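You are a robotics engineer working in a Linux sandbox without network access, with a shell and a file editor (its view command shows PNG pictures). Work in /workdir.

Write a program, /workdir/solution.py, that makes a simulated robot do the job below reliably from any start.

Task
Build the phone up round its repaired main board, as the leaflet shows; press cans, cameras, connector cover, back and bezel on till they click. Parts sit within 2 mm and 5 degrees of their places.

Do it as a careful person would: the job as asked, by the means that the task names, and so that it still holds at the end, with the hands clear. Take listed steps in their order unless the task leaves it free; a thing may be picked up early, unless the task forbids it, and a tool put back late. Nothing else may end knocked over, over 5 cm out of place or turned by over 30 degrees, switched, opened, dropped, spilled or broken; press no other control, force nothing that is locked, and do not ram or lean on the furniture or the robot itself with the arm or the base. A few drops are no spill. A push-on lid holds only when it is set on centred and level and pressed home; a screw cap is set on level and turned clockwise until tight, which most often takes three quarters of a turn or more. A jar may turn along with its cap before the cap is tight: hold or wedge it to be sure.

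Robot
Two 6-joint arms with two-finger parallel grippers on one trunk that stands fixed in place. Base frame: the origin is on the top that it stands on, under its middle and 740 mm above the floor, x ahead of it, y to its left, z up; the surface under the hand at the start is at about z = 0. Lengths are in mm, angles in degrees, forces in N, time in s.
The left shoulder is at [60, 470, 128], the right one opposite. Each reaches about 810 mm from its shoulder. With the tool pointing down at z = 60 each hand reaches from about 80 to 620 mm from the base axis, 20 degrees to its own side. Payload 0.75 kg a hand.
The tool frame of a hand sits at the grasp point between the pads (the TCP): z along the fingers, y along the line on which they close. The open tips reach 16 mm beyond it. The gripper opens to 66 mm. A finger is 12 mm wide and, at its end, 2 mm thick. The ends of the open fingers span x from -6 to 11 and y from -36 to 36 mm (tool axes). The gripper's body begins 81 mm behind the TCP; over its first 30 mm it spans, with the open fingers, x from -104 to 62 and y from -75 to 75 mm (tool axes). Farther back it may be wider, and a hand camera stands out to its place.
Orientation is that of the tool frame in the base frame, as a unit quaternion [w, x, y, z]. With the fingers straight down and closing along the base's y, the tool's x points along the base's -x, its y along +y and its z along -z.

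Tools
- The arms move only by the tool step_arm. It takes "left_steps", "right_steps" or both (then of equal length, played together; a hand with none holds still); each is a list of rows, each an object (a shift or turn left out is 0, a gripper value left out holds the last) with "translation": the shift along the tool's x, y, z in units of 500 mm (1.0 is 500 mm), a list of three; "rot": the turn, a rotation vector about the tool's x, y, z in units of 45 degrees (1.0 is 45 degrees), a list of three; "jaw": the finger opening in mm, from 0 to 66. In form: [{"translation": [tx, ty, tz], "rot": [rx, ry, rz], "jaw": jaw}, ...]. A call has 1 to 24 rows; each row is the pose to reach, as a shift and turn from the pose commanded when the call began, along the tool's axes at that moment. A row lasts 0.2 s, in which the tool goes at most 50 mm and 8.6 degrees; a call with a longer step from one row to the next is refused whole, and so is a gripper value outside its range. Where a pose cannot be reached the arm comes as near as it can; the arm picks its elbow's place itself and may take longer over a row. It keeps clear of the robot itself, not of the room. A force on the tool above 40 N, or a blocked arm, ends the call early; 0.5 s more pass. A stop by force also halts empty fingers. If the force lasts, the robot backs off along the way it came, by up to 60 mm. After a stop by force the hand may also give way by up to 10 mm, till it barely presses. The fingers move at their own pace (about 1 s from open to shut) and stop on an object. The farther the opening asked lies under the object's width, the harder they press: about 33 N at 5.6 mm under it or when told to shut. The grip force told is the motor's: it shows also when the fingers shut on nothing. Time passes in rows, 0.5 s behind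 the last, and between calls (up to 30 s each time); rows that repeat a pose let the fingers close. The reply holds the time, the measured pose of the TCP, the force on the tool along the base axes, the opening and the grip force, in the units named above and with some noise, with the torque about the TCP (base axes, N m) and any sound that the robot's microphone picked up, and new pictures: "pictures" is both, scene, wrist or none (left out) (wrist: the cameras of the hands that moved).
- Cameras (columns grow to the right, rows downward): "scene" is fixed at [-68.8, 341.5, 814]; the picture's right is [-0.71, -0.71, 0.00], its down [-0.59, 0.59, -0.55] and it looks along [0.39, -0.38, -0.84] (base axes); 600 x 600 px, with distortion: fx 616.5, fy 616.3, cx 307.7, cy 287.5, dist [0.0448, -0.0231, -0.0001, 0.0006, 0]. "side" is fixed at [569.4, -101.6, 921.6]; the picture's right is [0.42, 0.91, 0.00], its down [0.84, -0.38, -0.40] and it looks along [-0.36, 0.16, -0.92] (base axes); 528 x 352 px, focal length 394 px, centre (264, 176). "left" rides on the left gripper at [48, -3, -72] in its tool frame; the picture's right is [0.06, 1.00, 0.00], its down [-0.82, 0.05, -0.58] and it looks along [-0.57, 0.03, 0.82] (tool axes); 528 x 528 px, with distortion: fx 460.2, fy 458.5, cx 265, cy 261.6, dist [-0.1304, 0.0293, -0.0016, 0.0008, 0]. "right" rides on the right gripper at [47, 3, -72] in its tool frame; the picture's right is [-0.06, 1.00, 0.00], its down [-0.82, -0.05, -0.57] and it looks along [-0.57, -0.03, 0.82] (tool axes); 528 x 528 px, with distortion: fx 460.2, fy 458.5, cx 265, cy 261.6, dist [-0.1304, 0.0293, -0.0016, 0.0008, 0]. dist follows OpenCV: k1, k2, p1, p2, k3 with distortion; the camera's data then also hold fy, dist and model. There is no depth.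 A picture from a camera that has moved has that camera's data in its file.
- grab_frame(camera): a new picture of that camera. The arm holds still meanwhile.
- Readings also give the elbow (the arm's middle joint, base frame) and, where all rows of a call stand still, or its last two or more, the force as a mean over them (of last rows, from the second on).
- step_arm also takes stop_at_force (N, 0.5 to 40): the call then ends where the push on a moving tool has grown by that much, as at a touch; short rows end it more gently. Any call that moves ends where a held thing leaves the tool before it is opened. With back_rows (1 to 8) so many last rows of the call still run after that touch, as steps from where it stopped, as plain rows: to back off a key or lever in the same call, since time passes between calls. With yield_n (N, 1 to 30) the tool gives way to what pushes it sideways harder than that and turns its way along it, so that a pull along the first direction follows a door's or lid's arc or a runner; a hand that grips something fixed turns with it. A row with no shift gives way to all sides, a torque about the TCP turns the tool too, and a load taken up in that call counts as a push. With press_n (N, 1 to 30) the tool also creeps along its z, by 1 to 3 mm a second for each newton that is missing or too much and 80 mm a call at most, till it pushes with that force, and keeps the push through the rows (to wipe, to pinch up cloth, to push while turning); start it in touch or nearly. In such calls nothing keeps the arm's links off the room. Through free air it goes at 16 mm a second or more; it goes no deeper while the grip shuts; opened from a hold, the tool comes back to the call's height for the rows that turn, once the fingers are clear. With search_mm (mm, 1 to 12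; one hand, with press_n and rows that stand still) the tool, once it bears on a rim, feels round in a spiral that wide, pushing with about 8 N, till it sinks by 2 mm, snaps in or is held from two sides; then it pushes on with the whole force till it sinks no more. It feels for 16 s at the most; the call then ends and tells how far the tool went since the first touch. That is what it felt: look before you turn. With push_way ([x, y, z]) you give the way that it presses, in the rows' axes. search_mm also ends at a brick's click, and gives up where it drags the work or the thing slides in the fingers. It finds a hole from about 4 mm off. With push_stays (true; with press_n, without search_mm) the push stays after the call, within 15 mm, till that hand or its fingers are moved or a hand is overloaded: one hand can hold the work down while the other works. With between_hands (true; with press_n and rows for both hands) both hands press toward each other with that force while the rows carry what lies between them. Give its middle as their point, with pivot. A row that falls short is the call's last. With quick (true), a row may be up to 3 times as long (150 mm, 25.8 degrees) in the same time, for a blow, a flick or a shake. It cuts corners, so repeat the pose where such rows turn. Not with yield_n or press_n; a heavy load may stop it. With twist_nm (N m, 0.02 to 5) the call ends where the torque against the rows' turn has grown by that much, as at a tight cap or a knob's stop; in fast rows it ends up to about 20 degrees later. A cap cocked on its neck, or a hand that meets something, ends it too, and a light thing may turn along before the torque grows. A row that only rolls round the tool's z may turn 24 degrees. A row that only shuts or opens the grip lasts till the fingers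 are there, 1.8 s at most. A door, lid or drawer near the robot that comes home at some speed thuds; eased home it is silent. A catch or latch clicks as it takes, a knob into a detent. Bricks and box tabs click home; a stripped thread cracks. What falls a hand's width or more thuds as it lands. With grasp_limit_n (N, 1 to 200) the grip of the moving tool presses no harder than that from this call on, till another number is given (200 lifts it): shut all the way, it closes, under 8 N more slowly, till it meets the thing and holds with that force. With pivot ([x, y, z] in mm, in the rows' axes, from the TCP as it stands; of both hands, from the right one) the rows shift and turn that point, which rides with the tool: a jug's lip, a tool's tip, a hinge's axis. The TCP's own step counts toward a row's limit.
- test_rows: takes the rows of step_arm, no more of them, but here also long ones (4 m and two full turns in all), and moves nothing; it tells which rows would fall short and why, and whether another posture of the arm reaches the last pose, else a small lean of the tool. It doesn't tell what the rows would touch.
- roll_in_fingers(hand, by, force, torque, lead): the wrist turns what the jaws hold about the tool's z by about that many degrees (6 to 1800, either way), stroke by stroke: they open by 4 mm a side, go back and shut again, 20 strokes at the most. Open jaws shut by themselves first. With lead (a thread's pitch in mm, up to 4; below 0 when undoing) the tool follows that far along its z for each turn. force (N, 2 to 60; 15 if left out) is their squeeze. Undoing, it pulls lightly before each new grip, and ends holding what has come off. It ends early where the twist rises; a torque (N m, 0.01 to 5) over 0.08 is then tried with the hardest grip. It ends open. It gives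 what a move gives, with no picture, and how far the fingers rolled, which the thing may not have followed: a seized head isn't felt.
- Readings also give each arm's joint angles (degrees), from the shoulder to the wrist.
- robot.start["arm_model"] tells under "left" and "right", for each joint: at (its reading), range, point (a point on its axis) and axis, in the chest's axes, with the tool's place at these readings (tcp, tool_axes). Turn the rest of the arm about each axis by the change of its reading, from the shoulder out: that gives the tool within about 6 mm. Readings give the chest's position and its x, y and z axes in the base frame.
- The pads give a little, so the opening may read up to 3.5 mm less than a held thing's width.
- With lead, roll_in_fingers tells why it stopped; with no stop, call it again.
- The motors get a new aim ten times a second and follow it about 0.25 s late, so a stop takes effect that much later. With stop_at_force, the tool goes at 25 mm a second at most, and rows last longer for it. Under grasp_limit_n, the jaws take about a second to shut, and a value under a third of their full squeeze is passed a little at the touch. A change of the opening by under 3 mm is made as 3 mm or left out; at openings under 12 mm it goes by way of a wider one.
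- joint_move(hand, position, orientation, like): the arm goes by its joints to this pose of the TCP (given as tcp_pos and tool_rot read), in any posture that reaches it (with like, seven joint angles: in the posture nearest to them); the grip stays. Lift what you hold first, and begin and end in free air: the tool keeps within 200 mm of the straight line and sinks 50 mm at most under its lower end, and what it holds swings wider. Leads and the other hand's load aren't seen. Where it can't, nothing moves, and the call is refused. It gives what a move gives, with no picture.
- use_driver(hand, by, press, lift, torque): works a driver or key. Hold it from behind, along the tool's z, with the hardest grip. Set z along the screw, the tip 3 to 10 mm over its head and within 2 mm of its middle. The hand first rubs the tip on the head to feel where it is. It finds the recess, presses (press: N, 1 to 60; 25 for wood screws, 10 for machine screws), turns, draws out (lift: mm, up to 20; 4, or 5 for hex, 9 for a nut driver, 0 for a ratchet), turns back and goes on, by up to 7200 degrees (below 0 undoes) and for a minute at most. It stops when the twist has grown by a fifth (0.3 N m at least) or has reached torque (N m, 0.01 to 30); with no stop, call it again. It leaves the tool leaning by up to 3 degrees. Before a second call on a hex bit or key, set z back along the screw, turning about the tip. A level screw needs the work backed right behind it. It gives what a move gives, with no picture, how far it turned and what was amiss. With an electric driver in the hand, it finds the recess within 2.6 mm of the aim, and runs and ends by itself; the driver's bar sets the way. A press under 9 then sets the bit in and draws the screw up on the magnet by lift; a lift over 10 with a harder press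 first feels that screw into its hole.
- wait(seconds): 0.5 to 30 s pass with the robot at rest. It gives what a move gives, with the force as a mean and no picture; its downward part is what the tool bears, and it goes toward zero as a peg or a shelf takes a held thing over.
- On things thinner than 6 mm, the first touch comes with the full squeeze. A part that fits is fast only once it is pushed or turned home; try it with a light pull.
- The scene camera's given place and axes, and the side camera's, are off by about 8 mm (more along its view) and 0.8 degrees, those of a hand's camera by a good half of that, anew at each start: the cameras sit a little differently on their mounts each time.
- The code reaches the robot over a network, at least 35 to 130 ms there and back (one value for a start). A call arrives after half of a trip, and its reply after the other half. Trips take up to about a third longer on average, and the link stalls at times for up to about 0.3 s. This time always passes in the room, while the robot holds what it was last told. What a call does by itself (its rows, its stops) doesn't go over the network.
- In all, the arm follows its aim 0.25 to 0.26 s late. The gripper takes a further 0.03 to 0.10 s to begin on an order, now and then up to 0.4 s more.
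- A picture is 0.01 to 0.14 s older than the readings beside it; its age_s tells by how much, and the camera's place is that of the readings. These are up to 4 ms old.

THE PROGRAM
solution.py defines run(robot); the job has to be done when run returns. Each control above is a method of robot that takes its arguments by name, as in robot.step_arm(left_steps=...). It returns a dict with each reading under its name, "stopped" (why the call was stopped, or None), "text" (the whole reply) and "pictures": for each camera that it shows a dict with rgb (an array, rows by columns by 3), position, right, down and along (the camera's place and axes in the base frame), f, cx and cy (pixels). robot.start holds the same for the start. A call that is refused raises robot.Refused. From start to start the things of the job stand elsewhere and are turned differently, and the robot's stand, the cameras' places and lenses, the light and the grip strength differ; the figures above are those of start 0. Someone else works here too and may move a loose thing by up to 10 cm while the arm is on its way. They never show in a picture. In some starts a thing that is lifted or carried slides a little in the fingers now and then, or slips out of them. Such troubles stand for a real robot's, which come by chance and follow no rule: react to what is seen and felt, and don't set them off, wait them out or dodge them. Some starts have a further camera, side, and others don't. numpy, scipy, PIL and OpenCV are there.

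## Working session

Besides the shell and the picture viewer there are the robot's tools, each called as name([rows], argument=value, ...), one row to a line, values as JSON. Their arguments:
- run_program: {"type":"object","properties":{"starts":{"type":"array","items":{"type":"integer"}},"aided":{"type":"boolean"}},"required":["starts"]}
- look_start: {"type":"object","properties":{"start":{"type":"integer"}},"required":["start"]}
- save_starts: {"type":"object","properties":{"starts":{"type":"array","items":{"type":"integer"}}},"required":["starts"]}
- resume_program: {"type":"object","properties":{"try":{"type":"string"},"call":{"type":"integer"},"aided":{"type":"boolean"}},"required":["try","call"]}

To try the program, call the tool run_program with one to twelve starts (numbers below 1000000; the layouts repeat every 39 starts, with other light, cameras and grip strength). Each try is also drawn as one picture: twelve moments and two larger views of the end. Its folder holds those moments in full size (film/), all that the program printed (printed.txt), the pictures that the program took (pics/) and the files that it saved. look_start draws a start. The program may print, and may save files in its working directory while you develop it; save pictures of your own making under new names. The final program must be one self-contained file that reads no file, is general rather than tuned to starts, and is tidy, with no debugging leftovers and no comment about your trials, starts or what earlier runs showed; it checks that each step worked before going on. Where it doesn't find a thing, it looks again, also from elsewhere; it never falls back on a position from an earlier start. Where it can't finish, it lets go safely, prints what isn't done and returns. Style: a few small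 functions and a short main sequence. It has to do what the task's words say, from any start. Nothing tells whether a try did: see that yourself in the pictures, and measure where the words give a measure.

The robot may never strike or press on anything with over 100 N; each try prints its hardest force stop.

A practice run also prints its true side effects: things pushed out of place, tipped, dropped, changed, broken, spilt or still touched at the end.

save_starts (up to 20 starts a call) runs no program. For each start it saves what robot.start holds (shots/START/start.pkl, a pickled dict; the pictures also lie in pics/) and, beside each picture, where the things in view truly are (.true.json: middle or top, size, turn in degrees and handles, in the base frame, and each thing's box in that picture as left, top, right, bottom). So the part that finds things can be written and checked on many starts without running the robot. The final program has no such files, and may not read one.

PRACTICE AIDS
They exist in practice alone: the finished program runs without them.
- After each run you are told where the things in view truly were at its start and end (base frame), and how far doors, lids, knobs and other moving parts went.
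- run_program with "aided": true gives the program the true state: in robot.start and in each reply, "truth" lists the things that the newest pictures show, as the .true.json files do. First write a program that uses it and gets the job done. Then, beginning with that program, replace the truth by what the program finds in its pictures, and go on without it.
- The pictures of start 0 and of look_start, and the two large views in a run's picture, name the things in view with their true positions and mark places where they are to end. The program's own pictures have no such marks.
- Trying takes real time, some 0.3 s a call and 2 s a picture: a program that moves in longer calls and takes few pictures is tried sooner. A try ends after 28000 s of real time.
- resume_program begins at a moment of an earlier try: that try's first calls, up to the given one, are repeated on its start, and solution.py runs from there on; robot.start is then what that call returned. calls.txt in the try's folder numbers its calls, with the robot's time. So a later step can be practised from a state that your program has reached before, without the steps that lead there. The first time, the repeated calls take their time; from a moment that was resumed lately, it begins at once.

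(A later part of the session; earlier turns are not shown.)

View /workdir/runs/066_start169/film.png

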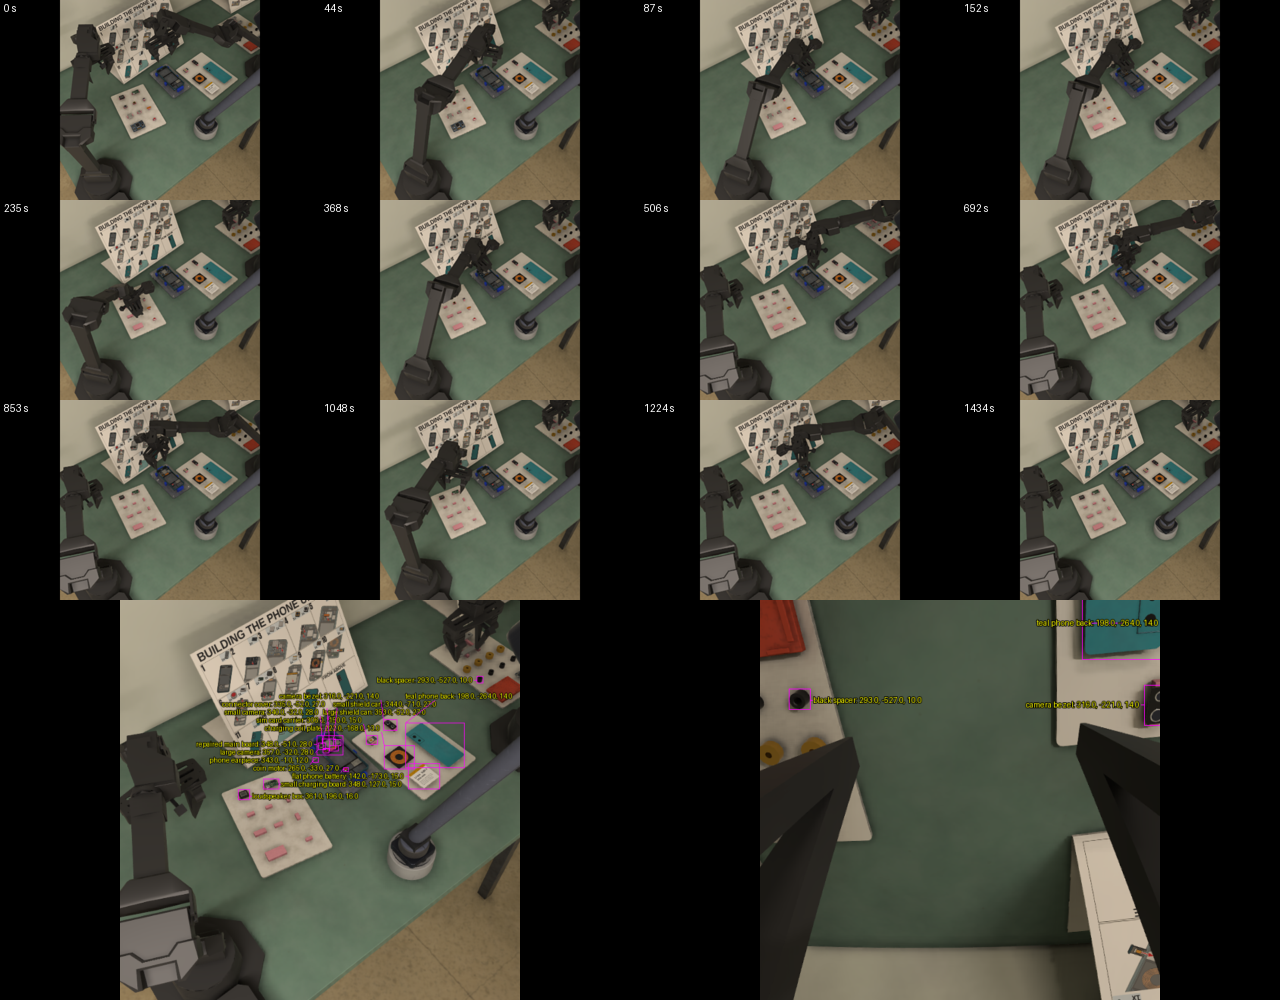

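```bash
cd /workdir; ls runs/066_start169; ls runs/066_start169/pics | tail -5; wc -l runs/066_start169/calls.txt; grep -n "left the tool" runs/066_start169/calls.txt | head; cat src/35_models.py src/60_bench.py src/65_find.py
```

```text
calls.txt
film
film.png
pics
printed.txt
solution.py
994_right.png
996_right.json
996_right.png
998_right.json
998_right.png
971 runs/066_start169/calls.txt


# ---------------------------------------------------------------- the kit (mm; y runs to the phone's top)

TABLE, MAT, PINK, WHITE = (90, 115, 95), (200, 195, 180), (185, 112, 122), (232, 230, 222)
STEEL, SHINY, TIN, FLOOR = (140, 140, 142), (185, 183, 178), (140, 140, 135), (92, 96, 100)
DARK, BLACK, GREY, LENS = (42, 42, 42), (22, 22, 22), (80, 80, 82), (30, 35, 65)
BLUE, NAVY, TEAL, CYAN = (45, 60, 175), (35, 58, 90), (40, 80, 88), (50, 138, 143)
GOLD, ORANGE, RED, GREEN = (190, 140, 40), (205, 125, 40), (200, 45, 50), (85, 130, 95)
METALS = STEEL, SHINY, TIN, GOLD
GLEAMS = 1, 1.35, 1.8  # how much brighter metal may look, where it mirrors the light
BOTH = (-1, 1)


def box(w, h, top, colour, x=0, y=0, r=0):
    return x, y, w, h, r, top, colour


def disc(d, top, colour, x=0, y=0):
    return x, y, d, d, d / 2, top, colour


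JIG = Body(0, [
    box(111.7, 195.7, 8, STEEL, r=8), box(51, 128, 22, BLACK),
    *[disc(7.2, 9.8, SHINY, 46 * u, 86 * v) for u in BOTH for v in BOTH],
    *[box(7, 13.5, 24.7, BLUE, 36.2 * u, y, .8) for u in BOTH for y in (62, -12)],
    *[box(35.5, 9.2, 26.2, BLUE, 0, 79.2 * v, .8) for v in BOTH]])
FRAME = Body(22.5, [
    box(63.5, 147.3, 31.4, TEAL, r=5.4), box(57.5, 141.3, 25.1, FLOOR, r=3.3),
    *[box(21.8, 9, 27.3, DARK, 18 * u, 66.2) for u in BOTH], box(57.5, 1.5, 27.3, DARK, y=61.9),
    *[box(57.5, 1.5, top, DARK, y=y) for y, top in ((20.8, 30.3), (-33.7, 30.2), (-50.5, 27.3))],
    *[box(1.4, 54.5, 30.3, DARK, 28.2 * u, -6.45) for u in BOTH], box(1.5, 20, 27.3, DARK, -5.25, -60.7),
    disc(14.3, 26.4, DARK, -17, -42.1), disc(10.5, 25.1, FLOOR, -17, -42.1),
    box(22.6, 15.3, 27.7, SHINY, 16.3, -42.2)])
SHAPES = {
    "main board": [
        box(56.7, 38, 1.5, NAVY, r=2), box(7.1, 11.2, 4.7, GREY, 21.5, 12.5, .5),
        box(15, 15, 1.9, SHINY, -19, 8.9), box(13.2, 13.2, 1.6, NAVY, -19, 8.9),
        box(12.5, 12.5, 1.9, SHINY, -19, -8.1), box(10.7, 10.7, 1.6, NAVY, -19, -8.1),
        box(6.4, 2.2, 1.8, GOLD, -19, 8.9), box(5.1, 2.2, 1.8, GOLD, -19, -8.1),
        box(17.9, 20, 2.1, SHINY, 1, 5), box(15.6, 17.6, 2, DARK, 1, 5),
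        box(9.9, 11.9, 2.1, SHINY, 20, -4), box(7.6, 9.6, 2, DARK, 20, -4),
        box(17.8, 4.9, 2.1, GOLD, 1, -13.5), box(15.6, 2.6, 2, DARK, 1, -13.5)],
    "large can": [box(19.9, 22, 2.4, TIN), *[disc(1, 2.4, DARK, 5 * u, 6 * v) for u in BOTH for v in BOTH]],
    "small can": [box(11.8, 14, 2.4, TIN), disc(1, 2.4, DARK)],
    "large camera": [box(12.4, 12.4, 3.6, DARK), box(12.2, 12.2, 3.8, TIN), disc(9.4, 4.1, DARK)],
    "small camera": [box(10, 10, 3.3, DARK), box(9.8, 9.8, 3.5, GOLD), disc(7.5, 3.9, DARK)],
    "connector cover": [box(20, 6.9, 2.2, ORANGE)],
    "coin motor": [disc(9.7, 3.5, TIN), disc(7.1, 3.6, RED)],
    "earpiece": [box(12.7, 6.8, 3.8, SHINY), box(9.5, 3.5, 3.9, DARK)],
    "charging board": [box(32.4, 18.6, .9, GREEN, r=2.2), box(8.5, 6.8, 3.5, SHINY, -11, -5.2, 1),
                       box(11.1, 4, 1.2, DARK, 7, 4.1)],
    "loudspeaker": [box(21.9, 18.5, 4.7, DARK, r=2.8), box(15.1, 11.2, 4.9, TIN), box(11, 7, 5, GREY)],
    "battery": [box(53, 51.5, 4.1, WHITE, r=1.5), box(52.7, 7.7, 4.1, GOLD, y=21.6)],
    "coil plate": [box(53.7, 51.8, .7, DARK, r=1), disc(43.6, .9, ORANGE), disc(19.7, .9, DARK)],
    "SIM carrier": [box(23.2, 13, 1.4, TIN, -1, r=2), box(12.4, 9, 1.5, WHITE, -1), box(7.9, 6.3, 1.5, GOLD, -1.6),
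                    box(2.4, 14.9, 2.2, TEAL, 11.3)],
    "back": [box(60.3, 144.4, 1, CYAN, r=5), disc(8.8, 1, DARK, -19, 50.3), disc(7, 1, DARK, -19, 33.3)],
    "bezel": [box(16.8, 32.9, 2.1, BLACK, r=2.6), disc(12.2, 2.4, TIN, y=8.5), disc(9.7, 2.4, LENS, y=8.5),
              disc(9, 2.4, TIN, y=-8.5), disc(6.5, 2.4, LENS, y=-8.5)]}
# Per hand: the width of its mat, and for each part its place on the mat and the size of its rest.
RESTS = {
    "left": (169.9, {
        "main board": (-35, -85, 41, 18), "earpiece": (48, 35, 7.8, 15.8), "coin motor": (45, -85, 15.9, 6.8),
        "loudspeaker": (-40, 90, 27.9, 9.9), "charging board": (30, 90, 39.9, 9.9),
        "large can": (-45, -20, 27.9, 10.8), "small can": (0, -20, 19.8, 7.9),
        "connector cover": (48, -20, 8.8, 15.8), "large camera": (-45, 35, 17.8, 7.8),
        "small camera": (0, 35, 15.8, 6.8)}),
    "right": (189.9, {
        "back": (45, -30, 30, 100), "battery": (-50, -80, 31, 31), "coil plate": (-50, 0, 31, 31),
        "SIM carrier": (-62, 85, 14.8, 21.8), "bezel": (10, 90, 8.9, 39.8)})}
REST_TOP = 13
MATS = {side: Body(0, [box(width, 249.9, 5, MAT, r=6.3),
                       *[box(w, h, REST_TOP, PINK, x, y, .5) for x, y, w, h in rests.values()]])
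        for side, (width, rests) in RESTS.items()}
BODIES = {name: Body(0, shapes) for name, shapes in SHAPES.items()}


# ---------------------------------------------------------------- the bench

SEEN = .45  # the share of a thing's edges that must meet the picture
# The middle of the stretch of table that is searched for each, at the height of what shows of it.
BASES = {"jig": (300, 0, 22), "left mat": (300, 200, 10), "right mat": (300, -200, 10)}
# Spreads of a pose: along x, y and z, then about them.
ROUGH = 40, 40, .3, .05, .05, 10
LAID = .7, .7, .1, .3, .3, 1.5
STIRRED = .2, .2, 0, 0, 0, .2
NUDGED = .6, .6, 0, 0, 0, .5
SLID = .2, .2, 1.5, 2, 2, .5


def facing(yaw, pitch=0):
    """Fingers down, turned about the vertical and leaning about the line on which they close."""
    return turn("z", yaw) @ turn("y", pitch) @ DOWN


class Bench:
    """The arms and all that is known of the things before them."""

    def __init__(self, robot):
        self.robot, self.world, self.bodies = robot, World(), {}
        self.arms = {side: Arm(robot, self.world, side) for side in SIGN}
        self.arm, self.view = self.arms["left"], None  # the one at work, and its newest picture
        self.fast = set()  # the parts that have been pushed home
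        self.tried = []  # the unusual grips that have been used
        self.add("jig", JIG, None, np.eye(4), np.zeros(6))
        self.add("frame", FRAME, "jig", np.eye(4), (.4, .4, .1, .1, .1, .3))
        for side, (_, rests) in RESTS.items():
            self.add(side + " mat", MATS[side], None, np.eye(4), np.zeros(6))
            for name, rest in rests.items():
                self.add(name, BODIES[name], side + " mat", flat(*rest[:2], REST_TOP), LAID)

    def add(self, name, body, parent, T, spread):
        self.bodies[name] = body
        self.world.put(name, parent, T, spread)

    def use(self, arm):
        """Work with this arm from now on, with the other out of its way."""
        if arm is not self.arm:
            self.arm.park()
        self.arm = arm
        return arm

    def nearest(self, point):
        return min(self.arms.values(), key=lambda arm: norm(arm.shoulder - point[:2]))

    def under(self, name):
        """The things on which this one rests, from the bottom up, and itself."""
        return [other for other, _ in self.world.chain(name)[1:]]

    def sunk(self, points, but):
        """How deep each point lies in the things on the bench, apart from one."""
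        depth = -points[:, 2]
        for name in self.bodies.keys() - self.upon(but):
            body, local = self.bodies[name], carry(inv(self.world.at(name)), points)
            depth = np.maximum(depth, body.tops[body.at(local[:, :2])] - local[:, 2])
        return depth

    def upon(self, name):
        """This thing and all that it carries."""
        return [other for other in self.bodies if name in dict(self.world.chain(other))]

    def fit(self, name, T=None, doubt=None):
        """Fit a thing to the newest picture, by default from where it is thought to be."""
        camera = self.arm.camera
        scene = {other: (body, self.world.at(other, camera)) for other, body in self.bodies.items()}
        if T is None:
            T, doubt = scene[name][1], self.world.doubt(name, camera)
        scene.update({other: (self.bodies[other], T @ self.world.at(other, name)) for other in self.upon(name)})
        fits = [self.view.edges(self.bodies[name], T, scene.values(), gleam).fit(T, doubt) for gleam in GLEAMS]
        return max(fits, key=lambda fit: np.nan_to_num(fit.share))

    def refit(self, name, rough, spread):
        """Fit a thing from a rough pose in the base frame."""
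        first = self.fit(name, inv(self.world.at(self.arm.camera)) @ rough, np.diag(np.square(spread)))
        return self.fit(name, first.pose, np.diag(np.square(spread) / 16))

    def look(self, *names, steady=None):
        """Correct the poses of these things by a new picture. Tells which of them were seen, and how well."""
        self.view, seen = self.arm.see(), {}
        for name in names:
            fit = self.fit(name)
            if fit.share < .8 and name not in (*BASES, steady):
                fit = self.follow(name, fit)
            if fit.share > SEEN:
                self.world.correct(name, self.arm.camera, fit)
                seen[name] = fit.share
        return seen

    def check(self, name, spread, rivals=()):
        """Make sure that a thing lies where it is thought to, within about this spread, or else near a rival pose."""
        world, parent = self.world, self.world.parent[name]
        for below in self.under(name)[1:-1]:
            world.loosen(below, STIRRED)
        world.loosen(name, spread)
        share = self.look(*self.under(name)).get(name, 0)
        fits = [self.refit(name, T, lying(T)) for T in rivals]
        if better := [(fit.share, fit.pose) for fit in fits if fit.share > max(share + .1, .62)]:
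            world.put(name, parent, world.at(self.arm.camera, parent) @ best_of(better), LAID)
        elif not share:
            raise Trouble(f"the {name} is not where it should be")

    def follow(self, name, fit):
        """A better fit, if a held part has slid down between the fingers or a lying one has been nudged."""
        world, camera = self.world, self.arm.camera
        held = world.parent[name] == self.arm.tips
        spread = SLID if held else NUDGED
        moved = self.fit(name, world.at(name, camera), world.doubt(name, camera) + np.diag(np.square(spread)))
        if moved.share > max(fit.share + .13, SEEN + .13 * norm(moved.move[:2])) and (moved.move[2] < -.6 or not held):
            world.loosen(name, spread)
            return moved
        return fit

    def pattern(self, name):
        return plan_of([(self.bodies[other], self.world.at(other, name)) for other in self.upon(name)])

    def overlook(self):
        """Rough places of the jig and the mats, from the scene camera; an arm may hide one in either picture."""
        replies = self.robot.start, self.robot.grab_frame(camera="scene")
        views = [View(reply["pictures"]["scene"]) for reply in replies]
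        for name, middle in BASES.items():
            found = best_of(find for view in views for find in view.spot(view.given, self.pattern(name), middle, 220))
            self.world.put(name, None, level(found), ROUGH)

    def vantages(self, point, distance):
        """Turn the camera on a point, from one side after another."""
        for yaw in np.array([55, 18, 88]) * SIGN[self.arm.side]:
            for pitch in 10, 0, -10, -20, -30:
                rot = facing(yaw, pitch)
                q = self.arm.angles(pose(point - rot @ (np.array([-.33, 0, .94]) * distance - (-45, 0, 89)), rot))
                if q is not None and q[2] > 42:
                    self.arm.swing(q)
                    yield
                    break

    def recognise(self, name, middle):
        """The best fit of the jig or a mat round a point in a new picture, if there is any."""
        self.view = self.arm.see()
        finds = ranked(self.view.spot(self.world.at(self.arm.camera), self.pattern(name), middle, 120))[:3]
        fits = [(score, self.refit(name, level(found), (5, 5, 10, 3, 3, 3))) for score, found in finds]
        return best_of([(0, None), *((score + fit.share, fit) for score, fit in fits if fit.share > SEEN)])

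    def survey(self, name):
        """Find the jig or a mat with the hand's camera: round its rough place, else in its stretch of table."""
        world, camera = self.world, self.arm.camera
        for middle in carry(world.at(name), (0, 0, BASES[name][2])), np.array(BASES[name]):
            for _ in self.vantages(middle, 260):
                if fit := self.recognise(name, middle):
                    miss = untwist(inv(fit.pose) @ world.at(name, camera))
                    if miss @ solve(world.doubt(name, camera) + np.eye(6), miss) > 16:
                        world.put(name, None, level(world.at(camera) @ fit.pose), ROUGH)
                    return world.correct(name, camera, fit)
        raise Trouble(f"the {name} was not found")

    def recheck(self, name):
        """Search for the jig or a mat if it no longer shows in its place, though a fallen part may just hide it."""
        if not any(self.look(name) for _ in self.vantages(self.world.at(name)[:3, 3], 260)):
            with suppress(Trouble):
                self.survey(name)

    def gauge_fingers(self):
        """Look at the open and the half-shut fingers over one ground after another, asking a little less each time."""
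        points = np.add(BASES[self.arm.side + " mat"], [(0, 0, 0), (-50, 50, 0), (-50, -50, 0)])
        for jaw, share in (WIDE, .92), (30, .85):
            self.arm.grip(jaw)
            grounds = (point for point in points for _ in self.vantages(point, 260))
            if not any(self.arm.see_fingers(share - k / 50) for k, _ in enumerate(grounds)):
                raise Trouble("the fingers were not made out")
        self.arm.grip(WIDE)

    def get_to_know(self):
        """Find everything, and learn how each arm truly stands to it."""
        for arm in self.arms.values():
            arm.swing(PARKED)
        self.overlook()
        for side in "right", "left":
            self.use(self.arms[side])
            self.gauge_fingers()
            self.survey(side + " mat")
            self.survey("jig")
            self.check("frame", STIRRED)


# ---------------------------------------------------------------- looking for a part that has got away

SURE = .58  # the share of its edges that must meet the picture


def grain(plan):
    """How strong the edge at each cell is and which way it runs, whichever of its sides is the lighter."""
    dx, dy = (cv2.Sobel(np.sqrt(plan), -1, *axis) / 8 for axis in ((1, 0), (0, 1)))
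    return np.dstack([(dx * dx - dy * dy).sum(2), (2 * dx * dy).sum(2)]) / (dx * dx + dy * dy + .07).sum(2)[..., None]


def lookalikes(view, camera, body, middle, last):
    """Flat poses round a point at which the picture has a body's edges and colours, each with its likeness.

    Of turns that look alike, the one nearest to its last pose wins."""
    cell = np.clip(body.half.min() / 12, .55, 2)
    size = fft.next_fast_len(int((220 + 2 * norm(body.half)) / cell), True)
    grid = lattice(np.full(2, size), cell) + np.float32(middle)
    stamp = lattice(np.full(2, 2 * int(norm(body.half) / cell) + 1), cell)
    uv = view.pixels(carry(inv(camera), grid))
    plan = view.sample(uv, cell)

    def spectrum(*layers):
        return fft.rfft2(np.float32(np.dstack(layers)).transpose(2, 0, 1), (size, size))
    picture = spectrum(grain(plan) * view.shows(uv)[..., None], tints(plan), np.square(tints(plan)).sum(2))
    likeness = []
    for yaw in range(0, 360, 6):
        shape = body.at(carry(flat(yaw=-yaw), stamp)[..., :2])
        painted = cv2.GaussianBlur(np.float32(np.where(shape[..., None], body.colours[shape], TABLE)), (0, 0), .8)
        lines, colours, area = grain(painted), tints(painted), (shape[..., None] > 0) / (shape > 0).sum()
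        both = picture * spectrum(lines / norm(lines, axis=2).sum(), -2 * colours * area, area).conj()
        unlike = fft.irfft2(both[2:].sum(0), (size, size)) + (np.square(colours) * area).sum()
        likeness.append(fft.irfft2(both[:2].sum(0), (size, size)) - .5 * np.sqrt(unlike.clip(0))
                        + .05 * np.cos(np.radians(yaw - yaw_of(last))))
    likeness = np.float32(likeness)[:, :-len(stamp), :-len(stamp)]
    best, grid = likeness.max(0), grid[len(stamp) // 2:, len(stamp) // 2:]
    return [(best[i, j], flat(*grid[i, j], 6 * likeness[:, i, j].argmax()))
            for i, j in np.argwhere(best == cv2.dilate(best, np.ones((13, 13))))]


def resting(bench, name, T):
    """The pose in which a part, at this place and turn, lies on what is under it."""
    foot = BODIES[name].foot
    a, b, z = linprog((0, 0, 1), -(foot + (0, 0, 1)), -bench.sunk(carry(level(T), foot), name),
                      bounds=[(-.8, .8), (-.8, .8), (0, None)]).x
    return level(T) @ pose((0, 0, z), Rotation.align_vectors([(-a, -b, 1)], [(0, 0, 1)])[0].as_matrix())


def lying(T):
    """The spread of a fallen part's pose; a slanting one is less sure."""
    slant = min(tilt_of(T), 10)
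    return 1.5 + slant / 5, 1.5 + slant / 5, .5 + slant / 5, 2 + slant / 2, 2 + slant / 2, 5


def sightings(bench, name, middle, last):
    """Poses, best first, at which the newest picture may show a part lying round a point."""
    body, camera, scored = BODIES[name], bench.world.at(bench.arm.camera), []
    finds = [find for height in (8, 28) for find in lookalikes(bench.view, camera, body, (*middle[:2], height), last)]
    for likeness, T in ranked(finds)[:8]:
        ray = (T - camera)[:3, 3]
        for _ in range(3):
            T = flat(*ray * (resting(bench, name, T)[2, 3] + body.tops[1] - T[2, 3]) / ray[2]) @ T
        T = resting(bench, name, T)
        fit = bench.refit(name, T, lying(T))
        if fit.share > SURE:
            scored.append((fit.share + likeness, camera @ fit.pose))
    return [T for _, T in ranked(scored)]


def confirm(bench, part, T):
    """Whether closer looks from two sides bear out that a part lies at this pose; if so, it is noted there."""
    world, name, votes = bench.world, part.name, 0
    ground = min(("frame", "left mat", "right mat"), key=lambda other: norm((world.at(other) - T)[:2, 3]))
    world.put(name, ground, inv(world.at(ground)) @ T, lying(T))
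    for _ in bench.vantages(T[:3, 3], 135 + part.body.half.max()):
        share = bench.look(*bench.under(name)).get(name, 0)
        votes += 1 if share > (part.sure if ground == "frame" else SURE) else -1
        if abs(votes) == 2:
            break
    rest = resting(bench, name, world.at(name))
    if tilt_of(rest) < 1 and norm(gap(world.at(name), rest)[2:5] / (1.5, 4, 4)) < 1:
        world.put(name, ground, inv(world.at(ground)) @ rest, LAID)
    return votes > 0


def find(bench, part):
    """Look for a part where it was last known, then round there, then all over the bench."""
    world, last = bench.world, bench.world.at(part.name)
    bench.use(bench.nearest(last[:3, 3]))
    if world.parent[part.name] and confirm(bench, part, last):
        return
    for T in last, *(world.at(base) for base in sorted(BASES, key=lambda base: norm(world.at(base) - last))):
        bench.use(bench.nearest(T[:3, 3]))
        for _ in bench.vantages((*T[:2, 3], 8), 210):
            bench.look(*BASES)
            if any(confirm(bench, part, seen) for seen in sightings(bench, part.name, T[:3, 3], last)[:2]):
                return
    raise Hopeless(f"the {part.name} was not found")
```

```bash
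cd /workdir && sed -n '395,470p' runs/066_start169/calls.txt | cut -c1-110 | awk 'NR%3==0'; ls runs/066_start169/pics | grep png | sort -n | wc -l
```

```text
397 620.3 s joint_move
400 623.0 s joint_move
403 627.1 s step_arm
406 633.3 s step_arm
409 636.7 s step_arm
412 643.8 s step_arm
415 646.7 s step_arm
418 649.5 s step_arm
421 654.5 s step_arm
424 659.9 s step_arm
427 666.4 s step_arm
430 672.5 s step_arm
433 675.3 s step_arm
436 678.7 s step_arm
439 681.6 s step_arm
442 684.5 s step_arm
445 688.1 s step_arm
448 694.1 s step_arm
451 701.0 s step_arm
454 707.3 s step_arm
457 711.5 s step_arm
460 714.4 s step_arm
463 717.5 s step_arm
466 721.5 s step_arm
469 728.3 s step_arm
278
```

```bash
cd /workdir && ls runs/066_start169/pics | grep png | sort -n | sed -n '130,278p' | tr '\n' ' '; sed -n '470,560p' runs/066_start169/calls.txt | cut -c1-60 | tr '\n' ';'
```

```text
615_right.png 617_right.png 619_right.png 621_right.png 623_right.png 629_right.png 631_right.png 633_right.png 635_right.png 640_left.png 646_right.png 648_right.png 654_right.png 656_right.png 658_right.png 660_right.png 665_left.png 670_right.png 672_right.png 678_right.png 680_right.png 683_right.png 685_right.png 690_left.png 695_right.png 697_right.png 703_right.png 705_right.png 707_right.png 709_right.png 714_left.png 719_right.png 722_right.png 728_right.png 730_right.png 732_right.png 734_right.png 739_left.png 744_right.png 746_right.png 752_right.png 754_right.png 756_right.png 758_right.png 763_left.png 769_right.png 771_right.png 777_right.png 779_right.png 781_right.png 783_right.png 788_left.png 793_right.png 795_right.png 801_right.png 803_right.png 805_right.png 807_right.png 813_left.png 818_right.png 820_right.png 826_right.png 828_right.png 830_right.png 832_right.png 837_left.png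 842_right.png 844_right.png 850_right.png 852_right.png 854_right.png 856_right.png 862_left.png 867_right.png 869_right.png 871_right.png 873_right.png 875_right.png 877_right.png 879_right.png 881_right.png 883_right.png 885_right.png 887_right.png 889_right.png 891_right.png 893_right.png 895_right.png 898_right.png 900_right.png 902_right.png 904_right.png 906_right.png 908_right.png 910_right.png 912_right.png 914_right.png 916_right.png 918_right.png 920_right.png 925_left.png 927_left.png 929_left.png 935_left.png 937_left.png 939_left.png 942_left.png 944_left.png 946_left.png 948_left.png 950_left.png 952_left.png 954_left.png 956_left.png 958_left.png 960_left.png 962_left.png 964_left.png 966_left.png 968_left.png 970_left.png 972_left.png 974_left.png 979_right.png 982_right.png 984_right.png 986_right.png 988_right.png 990_right.png 992_right.png 994_right.png 996_right.png 998_right.png 1000_right.png 1002_right.png 1004_right.png 1006_right.png 1008_right.png 1010_right.png 1012_right.png 1014_right.png 1016_right.png 1018_right.png 1020_right.png 1022_right.png 1024_right.png 1026_right.png 1028_right.png 1030_right.png 470 730.3 s step_arm;471 731.0 s step_arm;472 733.4 s step_arm;473 734.1 s joint_move;474 736.0 s joint_move;475 741.3 s step_arm;476 742.6 s step_arm;477 743.4 s step_arm;478 745.4 s step_arm;479 746.1 s step_arm;480 748.0 s step_arm;481 749.0 s step_arm;482 750.9 s step_arm;483 751.7 s step_arm;484 752.8 s step_arm;485 754.5 s step_arm;486 755.2 s step_arm;487 757.3 s step_arm;488 758.1 s step_arm;489 762.7 s step_arm;490 763.5 s step_arm;491 765.6 s step_arm;492 766.4 s step_arm;493 769.0 s step_arm;494 770.0 s step_arm;495 770.9 s step_arm;496 771.8 s step_arm;497 772.6 s step_arm;498 773.7 s step_arm;499 774.6 s step_arm;500 775.6 s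 step_arm;501 776.5 s step_arm;502 777.5 s step_arm;503 778.4 s step_arm;504 779.3 s step_arm;505 780.3 s step_arm;506 781.2 s step_arm;507 782.0 s step_arm;508 783.1 s step_arm;509 784.2 s step_arm;510 786.6 s step_arm;511 788.3 s step_arm;512 789.1 s step_arm;513 796.9 s step_arm;514 797.6 s step_arm;515 799.7 s step_arm;516 800.5 s step_arm;517 802.4 s step_arm;518 803.3 s step_arm;519 804.3 s step_arm;520 805.2 s step_arm;521 806.9 s step_arm;522 807.9 s step_arm;523 808.8 s step_arm;524 809.6 s step_arm;525 810.7 s step_arm;526 811.6 s step_arm;527 812.5 s step_arm;528 814.3 s step_arm;529 815.0 s step_arm;530 817.5 s step_arm;531 818.2 s step_arm;532 822.3 s step_arm;533 824.1 s step_arm;534 824.8 s joint_move;535 826.8 s step_arm;536 828.2 s joint_move;537 829.0 s step_arm;538 830.1 s joint_move;539 830.9 s step_arm;540 832.7 s joint_move;541 833.5 s step_arm;542 835.6 s joint_move;543 836.4 s step_arm;544 838.1 s joint_move;545 838.9 s step_arm;546 840.1 s step_arm;547 840.8 s joint_move;548 842.2 s joint_move;549 844.0 s joint_move;550 844.8 s step_arm;551 849.0 s joint_move;552 849.8 s step_arm;553 852.0 s joint_move;554 852.7 s step_arm;555 854.3 s joint_move;556 855.0 s step_arm;557 856.8 s joint_move;558 857.6 s step_arm;559 859.0 s joint_move;560 859.7 s step_arm;
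```

```bash
cd /workdir && python3 - <<'E'
import cv2, numpy as np
d='runs/066_start169/pics/'
n=['615_right','619_right','621_right','629_right','633_right','635_right']
ims=[cv2.imread(d+x+'.png') for x in n]
ims=[np.clip(i.astype(float)*1.4,0,255).astype('uint8') for i in ims]
cv2.imwrite('dev/m.png',np.vstack([np.hstack(ims[:3]),np.hstack(ims[3:])]))
E
```

```text
(no output)
```

View /workdir/dev/m.png

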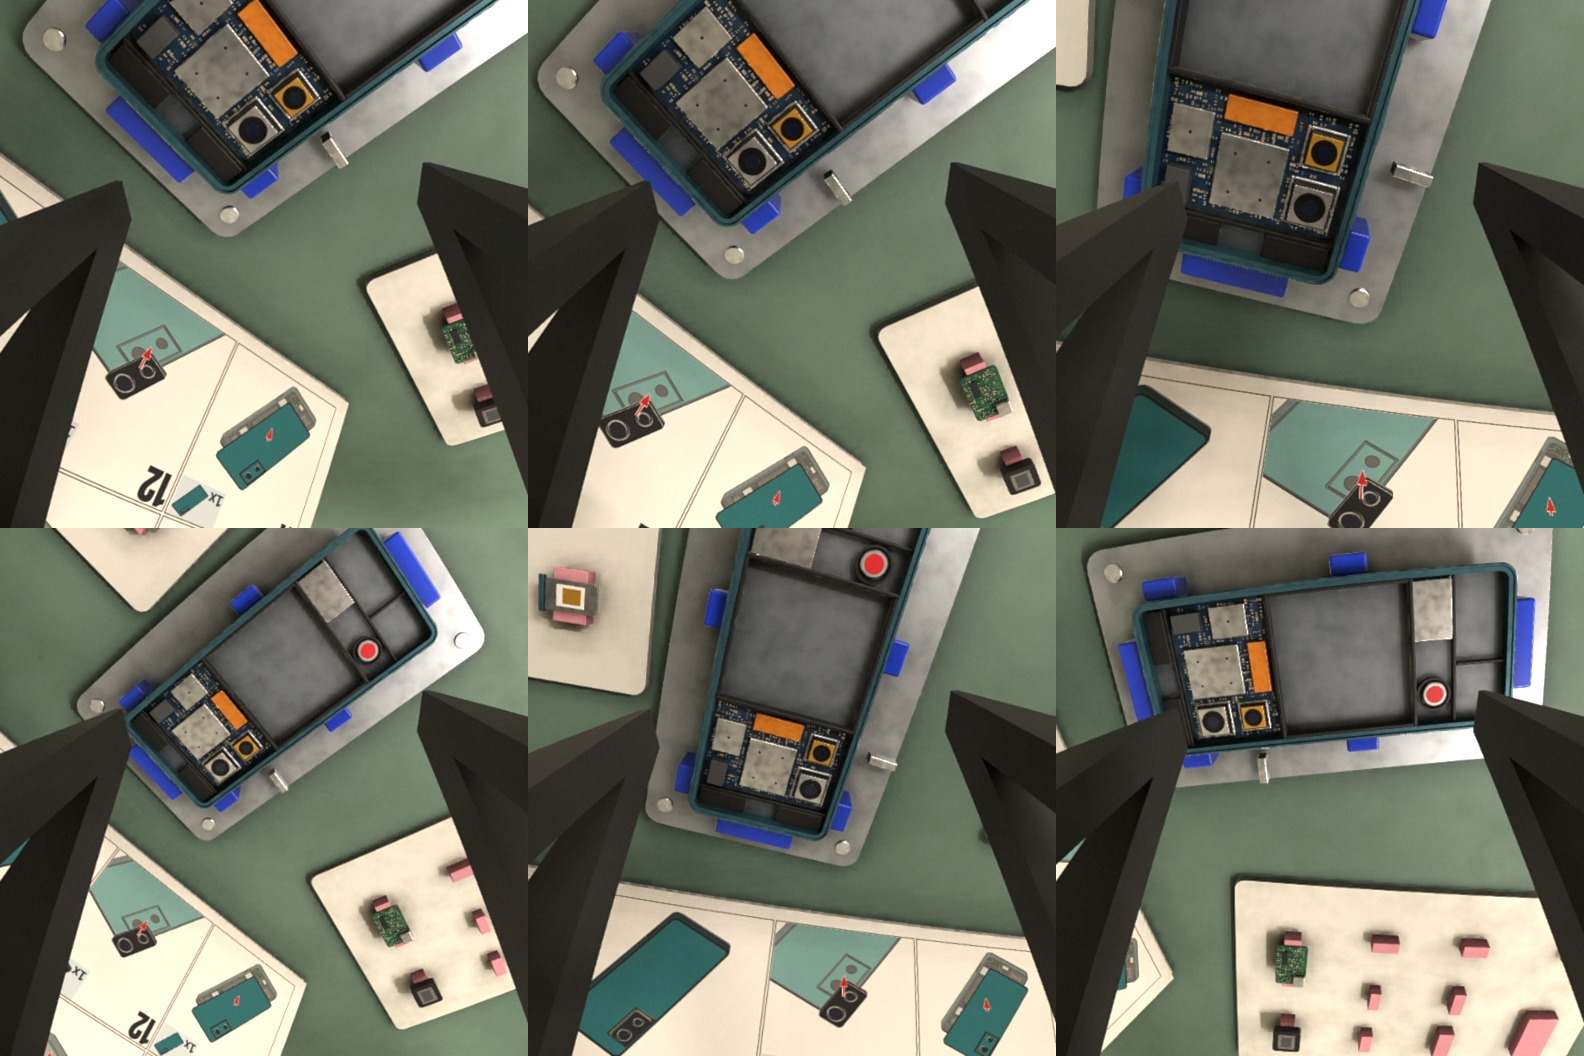

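```bash
cd /workdir && for r in 038 039 048 052 054 056 059 060 063 064 065 066; do for d in runs/${r}_start*; do f=$d/printed.txt; [ -f $d/full.txt ] && f=$d/full.txt; n=$(grep -a "left the tool" $f | grep -ao "^[^:]*:" | sed 's/^[0-9. ]*//' | tr '\n' ' '); e=$(grep -ac "built up" $f); [ -n "$n" ] && echo "$d $n ok=$e"; done; done; ls -d runs/0{38,39,48,52,54,56,59,60,63,64,65,66}_start* | wc -l
```

```text
runs/038_start12 !! t=1202.9 stopped in row 10 (right hand): back:  ok=1
runs/038_start14 !! t=1018.1 stopped in row 19 (right hand): coil plate:  ok=1
runs/038_start31 !! t=1151.5 stopped in row 3 (right hand): SIM carrier:  ok=1
runs/039_start54 !! t=966.4 stopped in row 13 (right hand): coil plate:  ok=1
runs/048_start59 !! t=1121.0 stopped in row 9 (right hand): back:  ok=1
runs/052_start108 !! t=1075.0 stopped in row 1 (right hand): SIM carrier:  ok=1
runs/054_start92 !! t=1082.1 stopped in row 6 (right hand): SIM carrier:  ok=1
runs/056_start95 !! t=1024.0 stopped in row 10 (right hand): coil plate: !! t=1090.1 stopped in row 5 (right hand): coil plate:  ok=1
runs/059_start112 !! t=1041.2 stopped in row 6 (right hand): battery: !! t=1455.8 stopped in row 10 (right hand): bezel:  ok=1
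runs/060_start129 !! t=1303.4 stopped in row 6 (right hand): back: !! t=1397.2 stopped in row 5 (right hand): back: !! t=1519.3 stopped in row 4 (right hand): back: !! t=1585.6 stopped in row 4 (right hand): back: !! t=1743.4 stopped in row 1 (right hand): back: !! t=1792.5 stopped in row 1 (right hand): back: !! t=1840.0 stopped in row 4 (right hand): back: !! t=1914.2 stopped in row 5 (right hand): back: !! t=1973.6 stopped in row 8 (right hand): back: !! t=2028.2 stopped in row 4 (right hand): back: !! t=2078.0 stopped in row 3 (right hand): back:  ok=0
runs/063_start135 !! t=1358.9 stopped in row 9 (right hand): back:  ok=1
runs/063_start136 !! t=1496.6 stopped in row 7 (right hand): back:  ok=1
runs/063_start138 !! t=1088.7 stopped in row 9 (right hand): battery:  ok=1
runs/063_start144 !! t=1018.4 stopped in row 7 (right hand): battery:  ok=1
runs/066_start169 earpiece:  ok=0
140
```

```bash
cd /workdir && cat src/30_vision.py
```

```text
# ---------------------------------------------------------------- seeing

EDGE_NOISE = 1.2  # pixels
PLAN_CELL = 3


def outline(x, y, w, h, r, spacing):
    """Points round a rounded rectangle, and the outward normals there."""
    points, normals = [], []
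    for k, (u, v) in enumerate([(1, 1), (-1, 1), (-1, -1), (1, -1)]):
        corner = np.array([u * (w / 2 - r), v * (h / 2 - r)])
        n = int(np.ceil(r * 1.57 / spacing))
        a = np.pi / 2 * (k + (np.arange(n) + .5) / max(n, 1))
        arc = np.c_[np.cos(a), np.sin(a)]
        out = np.array([(0, 1), (-1, 0), (0, -1), (1, 0)][k])
        length = (h if k % 2 else w) - 2 * r
        n = int(round(length / spacing))
        along = np.outer((np.arange(n) + .5) / max(n, 1) * length, (-out[1], out[0]))
        points += [corner + r * arc, corner + r * out + along]
        normals += [arc, np.tile(out, (n, 1))]
    return np.vstack(points) + (x, y), np.vstack(normals)


class Body:
    """A rigid thing as a height map of rounded rectangles, each painted over the ones before."""
    CELL = .1

    def __init__(self, bottom, shapes):
        self.bottom, self.shapes = bottom, shapes
        self.tops = np.array([-np.inf] + [s[5] for s in shapes])
        self.colours = np.array([(0, 0, 0)] + [s[6] for s in shapes], float)
        self.metal = np.array([False] + [s[6] in METALS for s in shapes])
        self.flank = np.array([1] + [np.nan if s[6] == TIN else .8 for s in shapes])  # tin sides mirror the ground
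        self.half = np.max([np.abs(s[:2]) + np.array(s[2:4]) / 2 for s in shapes], 0) + 1
        self.map = np.zeros((2 * self.half / self.CELL).astype(int)[::-1], np.uint8)
        for k, shape in enumerate(shapes, 1):
            rim = (outline(*shape[:5], self.CELL)[0] + self.half) / self.CELL
            cv2.fillConvexPoly(self.map, rim.astype(np.int32), k)
        self.crown = self.tops[self.at(lattice((5, 5), 2.5)[..., :2])].max()  # what a fingertip on its middle meets
        foot = lattice(((2 * self.half - 3) / 1.3 + 1).astype(int), 1.3).reshape(-1, 3)
        self.foot = foot[self.at(foot[:, :2]) > 0]  # points all over its underside
        self.levels = np.unique(np.r_[self.tops[1:], np.arange(bottom, self.tops.max(), .3)])[::-1]
        self.points, self.tangents = map(np.vstack, zip(*map(self.edges, range(len(shapes)))))

    def at(self, xy):
        cell = ((xy + self.half) / self.CELL).astype(int)
        return self.map[cell[..., 1].clip(0, len(self.map) - 1), cell[..., 0].clip(0, self.map.shape[1] - 1)]

    def edges(self, k):
        """Points on the upper and lower edges of one shape, with the edges' directions."""
        shape = self.shapes[k]
        size = max(shape[2:4])
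        xy, out = outline(*shape[:5], np.clip(size / 40, min(size / 8, .7), 3))
        inner, outer = self.at(xy - .2 * out), self.at(xy + .2 * out)
        high = np.maximum(self.tops[inner], self.tops[outer])
        low = np.minimum(self.tops[inner], self.tops[outer]).clip(self.bottom)
        own = (inner == k + 1) & (outer <= k)
        step = own & (high - low > .3)
        tangent = np.c_[-out[:, 1], out[:, 0], 0 * high]
        return np.r_[np.c_[xy, high][own], np.c_[xy, low][step]], np.r_[tangent[own], tangent[step]]

    def cast(self, T, rays, gleam):
        """Depth and colour where the camera's rays meet this body, whose pose in the camera is T."""
        eye, rays = inv(T)[:3, 3], rays @ T[:3, :3]
        depth, colour = np.full(len(rays), np.inf), np.zeros((len(rays), 3))
        t = (self.levels - eye[2]) / np.minimum(rays[:, 2:], -1e-3)
        ends = eye[:2] + t[:, [0, -1], None] * rays[:, None, :2]
        near = np.flatnonzero(((ends.min(1) < self.half) & (ends.max(1) > -self.half)).all(1) & (t[:, 0] > 0))
        shape = self.at(eye[:2] + t[near, :, None] * rays[near, None, :2])
        inside = self.tops[shape] >= self.levels
        hit = np.flatnonzero(inside.any(1))
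        level = inside[hit].argmax(1)
        shape = shape[hit, level]
        on_flank = self.tops[shape] > self.levels[level]
        shade = np.where(on_flank, self.flank[shape], np.where(self.metal[shape], gleam, 1))
        depth[near[hit]], colour[near[hit]] = t[near[hit], level], self.colours[shape] * shade[:, None]
        return depth, colour.clip(0, 250)


class View:
    """One picture. A scene is a list of bodies, each with its pose in the camera."""

    def __init__(self, picture):
        self.rgb = cv2.GaussianBlur(picture["rgb"].astype(np.float32), (0, 0), .7)
        self.f = np.array([picture["f"], picture.get("fy", picture["f"])])
        self.centre = np.array([picture["cx"], picture["cy"]])
        self.dist = picture.get("dist", np.zeros(5))
        axes = np.array([picture["right"], picture["down"], picture["along"]]).T
        self.given = pose(picture["position"], Rotation.from_matrix(axes).as_matrix())
        self.clear = np.zeros(self.rgb.shape[:2], np.uint8)
        self.clear[4:-4, 4:-4] = 1

    def pixels(self, points):
        k1, k2, p1, p2, k3 = self.dist
        x, y = np.moveaxis(points[..., :2] / np.maximum(points[..., 2:], 1e-3), -1, 0).clip(-1.2, 1.2)
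        r = x * x + y * y
        radial = 1 + r * (k1 + r * (k2 + r * k3))
        return np.stack([x * radial + 2 * p1 * x * y + p2 * (r + 2 * x * x),
                         y * radial + 2 * p2 * x * y + p1 * (r + 2 * y * y)], -1) * self.f + self.centre

    def sample(self, uv, blur=0):
        image = cv2.GaussianBlur(self.rgb, (0, 0), blur) if blur else self.rgb
        return cv2.remap(image, uv.astype(np.float32), None, cv2.INTER_LINEAR)

    def shows(self, uv):
        return self.clear[uv[..., 1].clip(0, len(self.clear) - 1).astype(int),
                          uv[..., 0].clip(0, self.clear.shape[1] - 1).astype(int)] > 0

    def edges(self, body, T, scene, gleam):
        """The edge points of a body that should show in a scene, with the change of colour at each."""
        points, tangents = carry(T, body.points), body.tangents @ T[:3, :3].T
        shown = self.shows(self.pixels(points))
        points, aside = points[shown], self.aside(points[shown], tangents[shown])
        rays = np.r_[points + 1.3 * aside, points - 1.3 * aside] / np.tile(points[:, 2:], (2, 1))
        depth, colour = np.full(len(rays), np.inf), np.tile(np.array(TABLE, float), (len(rays), 1))
        for other, P in scene:
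            d, c = other.cast(P, rays, gleam)
            colour[d < depth], depth = c[d < depth], np.minimum(d, depth)
        ahead, behind = colour.reshape(2, -1, 3)
        contrast = norm(unit(ahead) - unit(behind), axis=1) + np.abs(np.log(ahead.sum(1) / behind.sum(1)))
        good = (norm(ahead - behind, axis=1) > 22) & (contrast > .25)
        good &= np.abs(depth.reshape(2, -1).min(0) - points[:, 2]) < 1 + points[:, 2] / 150
        return Edges(self, T, points[good], aside[good], (ahead - behind)[good])

    def aside(self, points, tangents):
        """A step of one pixel across each edge."""
        return unit(np.cross(points, tangents)) * points[:, 2:] / self.f[0]

    def spot(self, camera, pattern, middle, reach):
        """Poses at which a pattern may lie flat within reach of a point, each with its score."""
        filled = np.where(self.clear[..., None], self.rgb, np.median(self.rgb[::4, ::4], (0, 1))).astype(np.float32)
        filled = tints(cv2.GaussianBlur(filled, (0, 0), .4 * PLAN_CELL * self.f[0] / norm(camera[:3, 3] - middle)))
        spread, finds = int(reach / PLAN_CELL), []
        grid = lattice(np.array(pattern.shape[1::-1]) + 2 * spread, PLAN_CELL)
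        for yaw in np.arange(-180, 180, 5):
            uv = self.pixels(carry(np.float32(inv(camera) @ flat(*middle, yaw)), grid))
            plan = cv2.remap(filled, np.float32(uv), None, cv2.INTER_LINEAR, borderMode=cv2.BORDER_REPLICATE)
            _, best, _, cell = cv2.minMaxLoc(cv2.matchTemplate(plan, pattern, cv2.TM_CCOEFF_NORMED))
            finds.append((best, flat(*middle, yaw) @ flat(*(np.array(cell) - spread) * PLAN_CELL)))
        return [b for a, b, c in zip(finds[-1:] + finds, finds, finds[1:] + finds) if b[0] >= max(a[0], c[0])]


def ranked(scored):
    return sorted(scored, key=lambda pair: -pair[0])


def best_of(scored):
    return ranked(scored)[0][1]


def tints(rgb):
    """Brightness and two colour differences, which a change of light shifts but hardly stretches."""
    return np.log(rgb + 15) @ np.float32([[.1, .1, .1], [-1, 1, 0], [-.5, -.5, 1]]).T


def lattice(size, scale):
    x, y = ((np.arange(n) - (n - 1) / 2) * scale for n in size)
    return np.float32(np.dstack([*np.meshgrid(x, y), np.zeros(size[::-1])]))


def plan_of(things):
    """Bodies at their poses on the table, seen from straight above; the first is the largest."""
    size = (2 * (things[0][0].half + 5) / PLAN_CELL).astype(int)
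    grid = lattice(3 * size, PLAN_CELL / 3)
    image = np.tile(np.float32(TABLE), (*grid.shape[:2], 1))
    for body, T in things:
        shape = body.at(carry(inv(T), grid)[..., :2])
        image[shape > 0] = body.colours[shape[shape > 0]]
    return tints(cv2.resize(cv2.GaussianBlur(image, (0, 0), 1.5), size, interpolation=cv2.INTER_AREA))


class Edges:
    """Edge points of one thing, in its own frame, to be matched to a picture."""

    def __init__(self, view, T, points, aside, change):
        self.view, self.change = view, change
        self.points, self.aside = carry(inv(T), points), aside @ T[:3, :3]

    def project(self, T):
        """Places and normals in the picture, and how a twist of pose T shifts each edge along its normal."""
        def pixels(P):
            return self.view.pixels(carry(P, self.points))
        uv = pixels(T)
        normals = unit(self.view.pixels(carry(T, self.points + self.aside)) - uv)
        return uv, normals, np.stack([((pixels(T @ twist(e / 100)) - uv) * normals).sum(1) * 100
                                      for e in np.eye(6)], 1)

    def offsets(self, uv, normals, reach):
        """How far along its normal each edge truly lies, and a weight for that."""
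        line = uv[:, None] + np.arange(-reach - 1, reach + 1.1, .5)[:, None] * normals[:, None]
        value = (self.view.sample(line) * unit(self.change)[:, None]).sum(2)
        slope = (value[:, 2:] - value[:, :-2]) * self.view.shows(line[:, 1:-1])
        steps = np.arange(-reach, reach + .1, .5)
        before, middle, after = slope[:, :-2], slope[:, 1:-1], slope[:, 2:]
        peaks = np.where((middle > before) & (middle >= after) & (before * after != 0), middle, 0)
        best = (np.sqrt(peaks.clip(0)) * np.exp(-(steps / reach) ** 2 / 2)).argmax(1)
        a, b, c, peak = (x[np.arange(len(uv)), best] for x in (before, middle, after, peaks))
        fine = .25 * (a - c) / np.minimum(a - 2 * b + c, -1e-6)
        return steps[best] + fine.clip(-.3, .3), ((peak - 2) / 6).clip(0, 1)

    def scores(self, T, moves, blur):
        """For each twist of pose T, how well the colours on both sides of the edges match."""
        some = np.linspace(0, len(self.points) - 1, min(len(self.points), 150)).astype(int)
        points, aside, change = self.points[some], self.aside[some] * blur, self.change[some]
        turned = T[:3, :3] @ Rotation.from_rotvec(moves[:, 3:], degrees=True).as_matrix()
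        uv = self.view.pixels(np.float32(np.r_[points + aside, points - aside]) @ np.float32(turned).mT
                              + np.float32(carry(T, moves[:, None, :3])))
        ahead, behind = np.split(self.view.sample(uv, blur / 2), 2, axis=1)
        along = ((ahead - behind) * unit(change)).sum(2)
        across = norm(ahead - behind - along[..., None] * unit(change), axis=2)
        seen = np.logical_and(*np.split(self.view.shows(uv), 2, axis=1))
        return (np.tanh(2 * (along - across * (along > 0)) / norm(change, axis=1).clip(40)) * seen).mean(1)

    def search(self, T, doubt):
        """Coarse to fine, the twists of pose T that are worth refining."""
        random, J = np.random.default_rng(0), self.project(T)[2]
        scatter = np.sqrt(((J @ doubt) * J).sum(1).mean())
        if scatter < 1.2:
            return []

        def draw(cov, count):
            return random.normal(size=(count, 6)) @ np.linalg.cholesky(cov).T
        blur = np.clip(scatter / 3, 1.5, 7)
        moves = 1.3 * draw(doubt, int(np.clip(30 * scatter ** 2, 200, 3000)))
        for _ in range(2 if scatter < 4 else 5):
            odds = self.scores(T, moves, blur) - .002 * ((moves @ inv(doubt)) * moves).sum(1)
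            best = moves[np.argsort(-odds)[:16]]
            near = inv(inv(doubt) + 6 * J.T @ J / len(J) / blur ** 2)
            moves, blur = np.r_[best, np.repeat(best, 20, 0) + draw(near, 320)], max(1.5, blur * .7)
        return best[[0, 3, 9]]

    def align(self, T, doubt, move, reaches):
        """Refine a twist of pose T by least squares."""
        prior = inv(doubt)
        for reach in reaches:
            uv, normals, J = self.project(T @ twist(move))
            (offset, weight), step = self.offsets(uv, normals, reach), np.zeros(6)
            noise = EDGE_NOISE ** 2 * max(1, len(uv) / 150)
            for _ in range(4):
                miss = offset - J @ step
                w = weight / (1 + (4 * miss / reach) ** 2) ** 2 / noise
                information = J.T @ (J * w[:, None])
                step = solve(information + prior, J.T @ (w * offset) - prior @ move)
            move = move + step
        met = (weight > .1) * np.exp(-(miss / 1.2) ** 2)
        share = met.sum() / max(self.view.shows(uv).sum(), .6 * len(uv))
        return Fit(T @ twist(move), share, move, information, prior @ move)

    def fit(self, T, doubt):
        if len(self.points) < 12:
            return Fit(T, np.nan)
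        fits = [self.align(T, doubt, move, (4, 3, 2)) for move in (np.zeros(6), *self.search(T, doubt))]
        best = max(fits, key=lambda fit: fit.share - .002 * fit.move @ fit.pull)
        return self.align(T, doubt, best.move, (2, 2))


@dataclass
class Fit:
    """A pose in a picture, the share of edges that met there, and how firmly and which way they pull on it."""
    pose: np.ndarray
    share: float
    move: np.ndarray = None
    information: np.ndarray = None
    pull: np.ndarray = None
```

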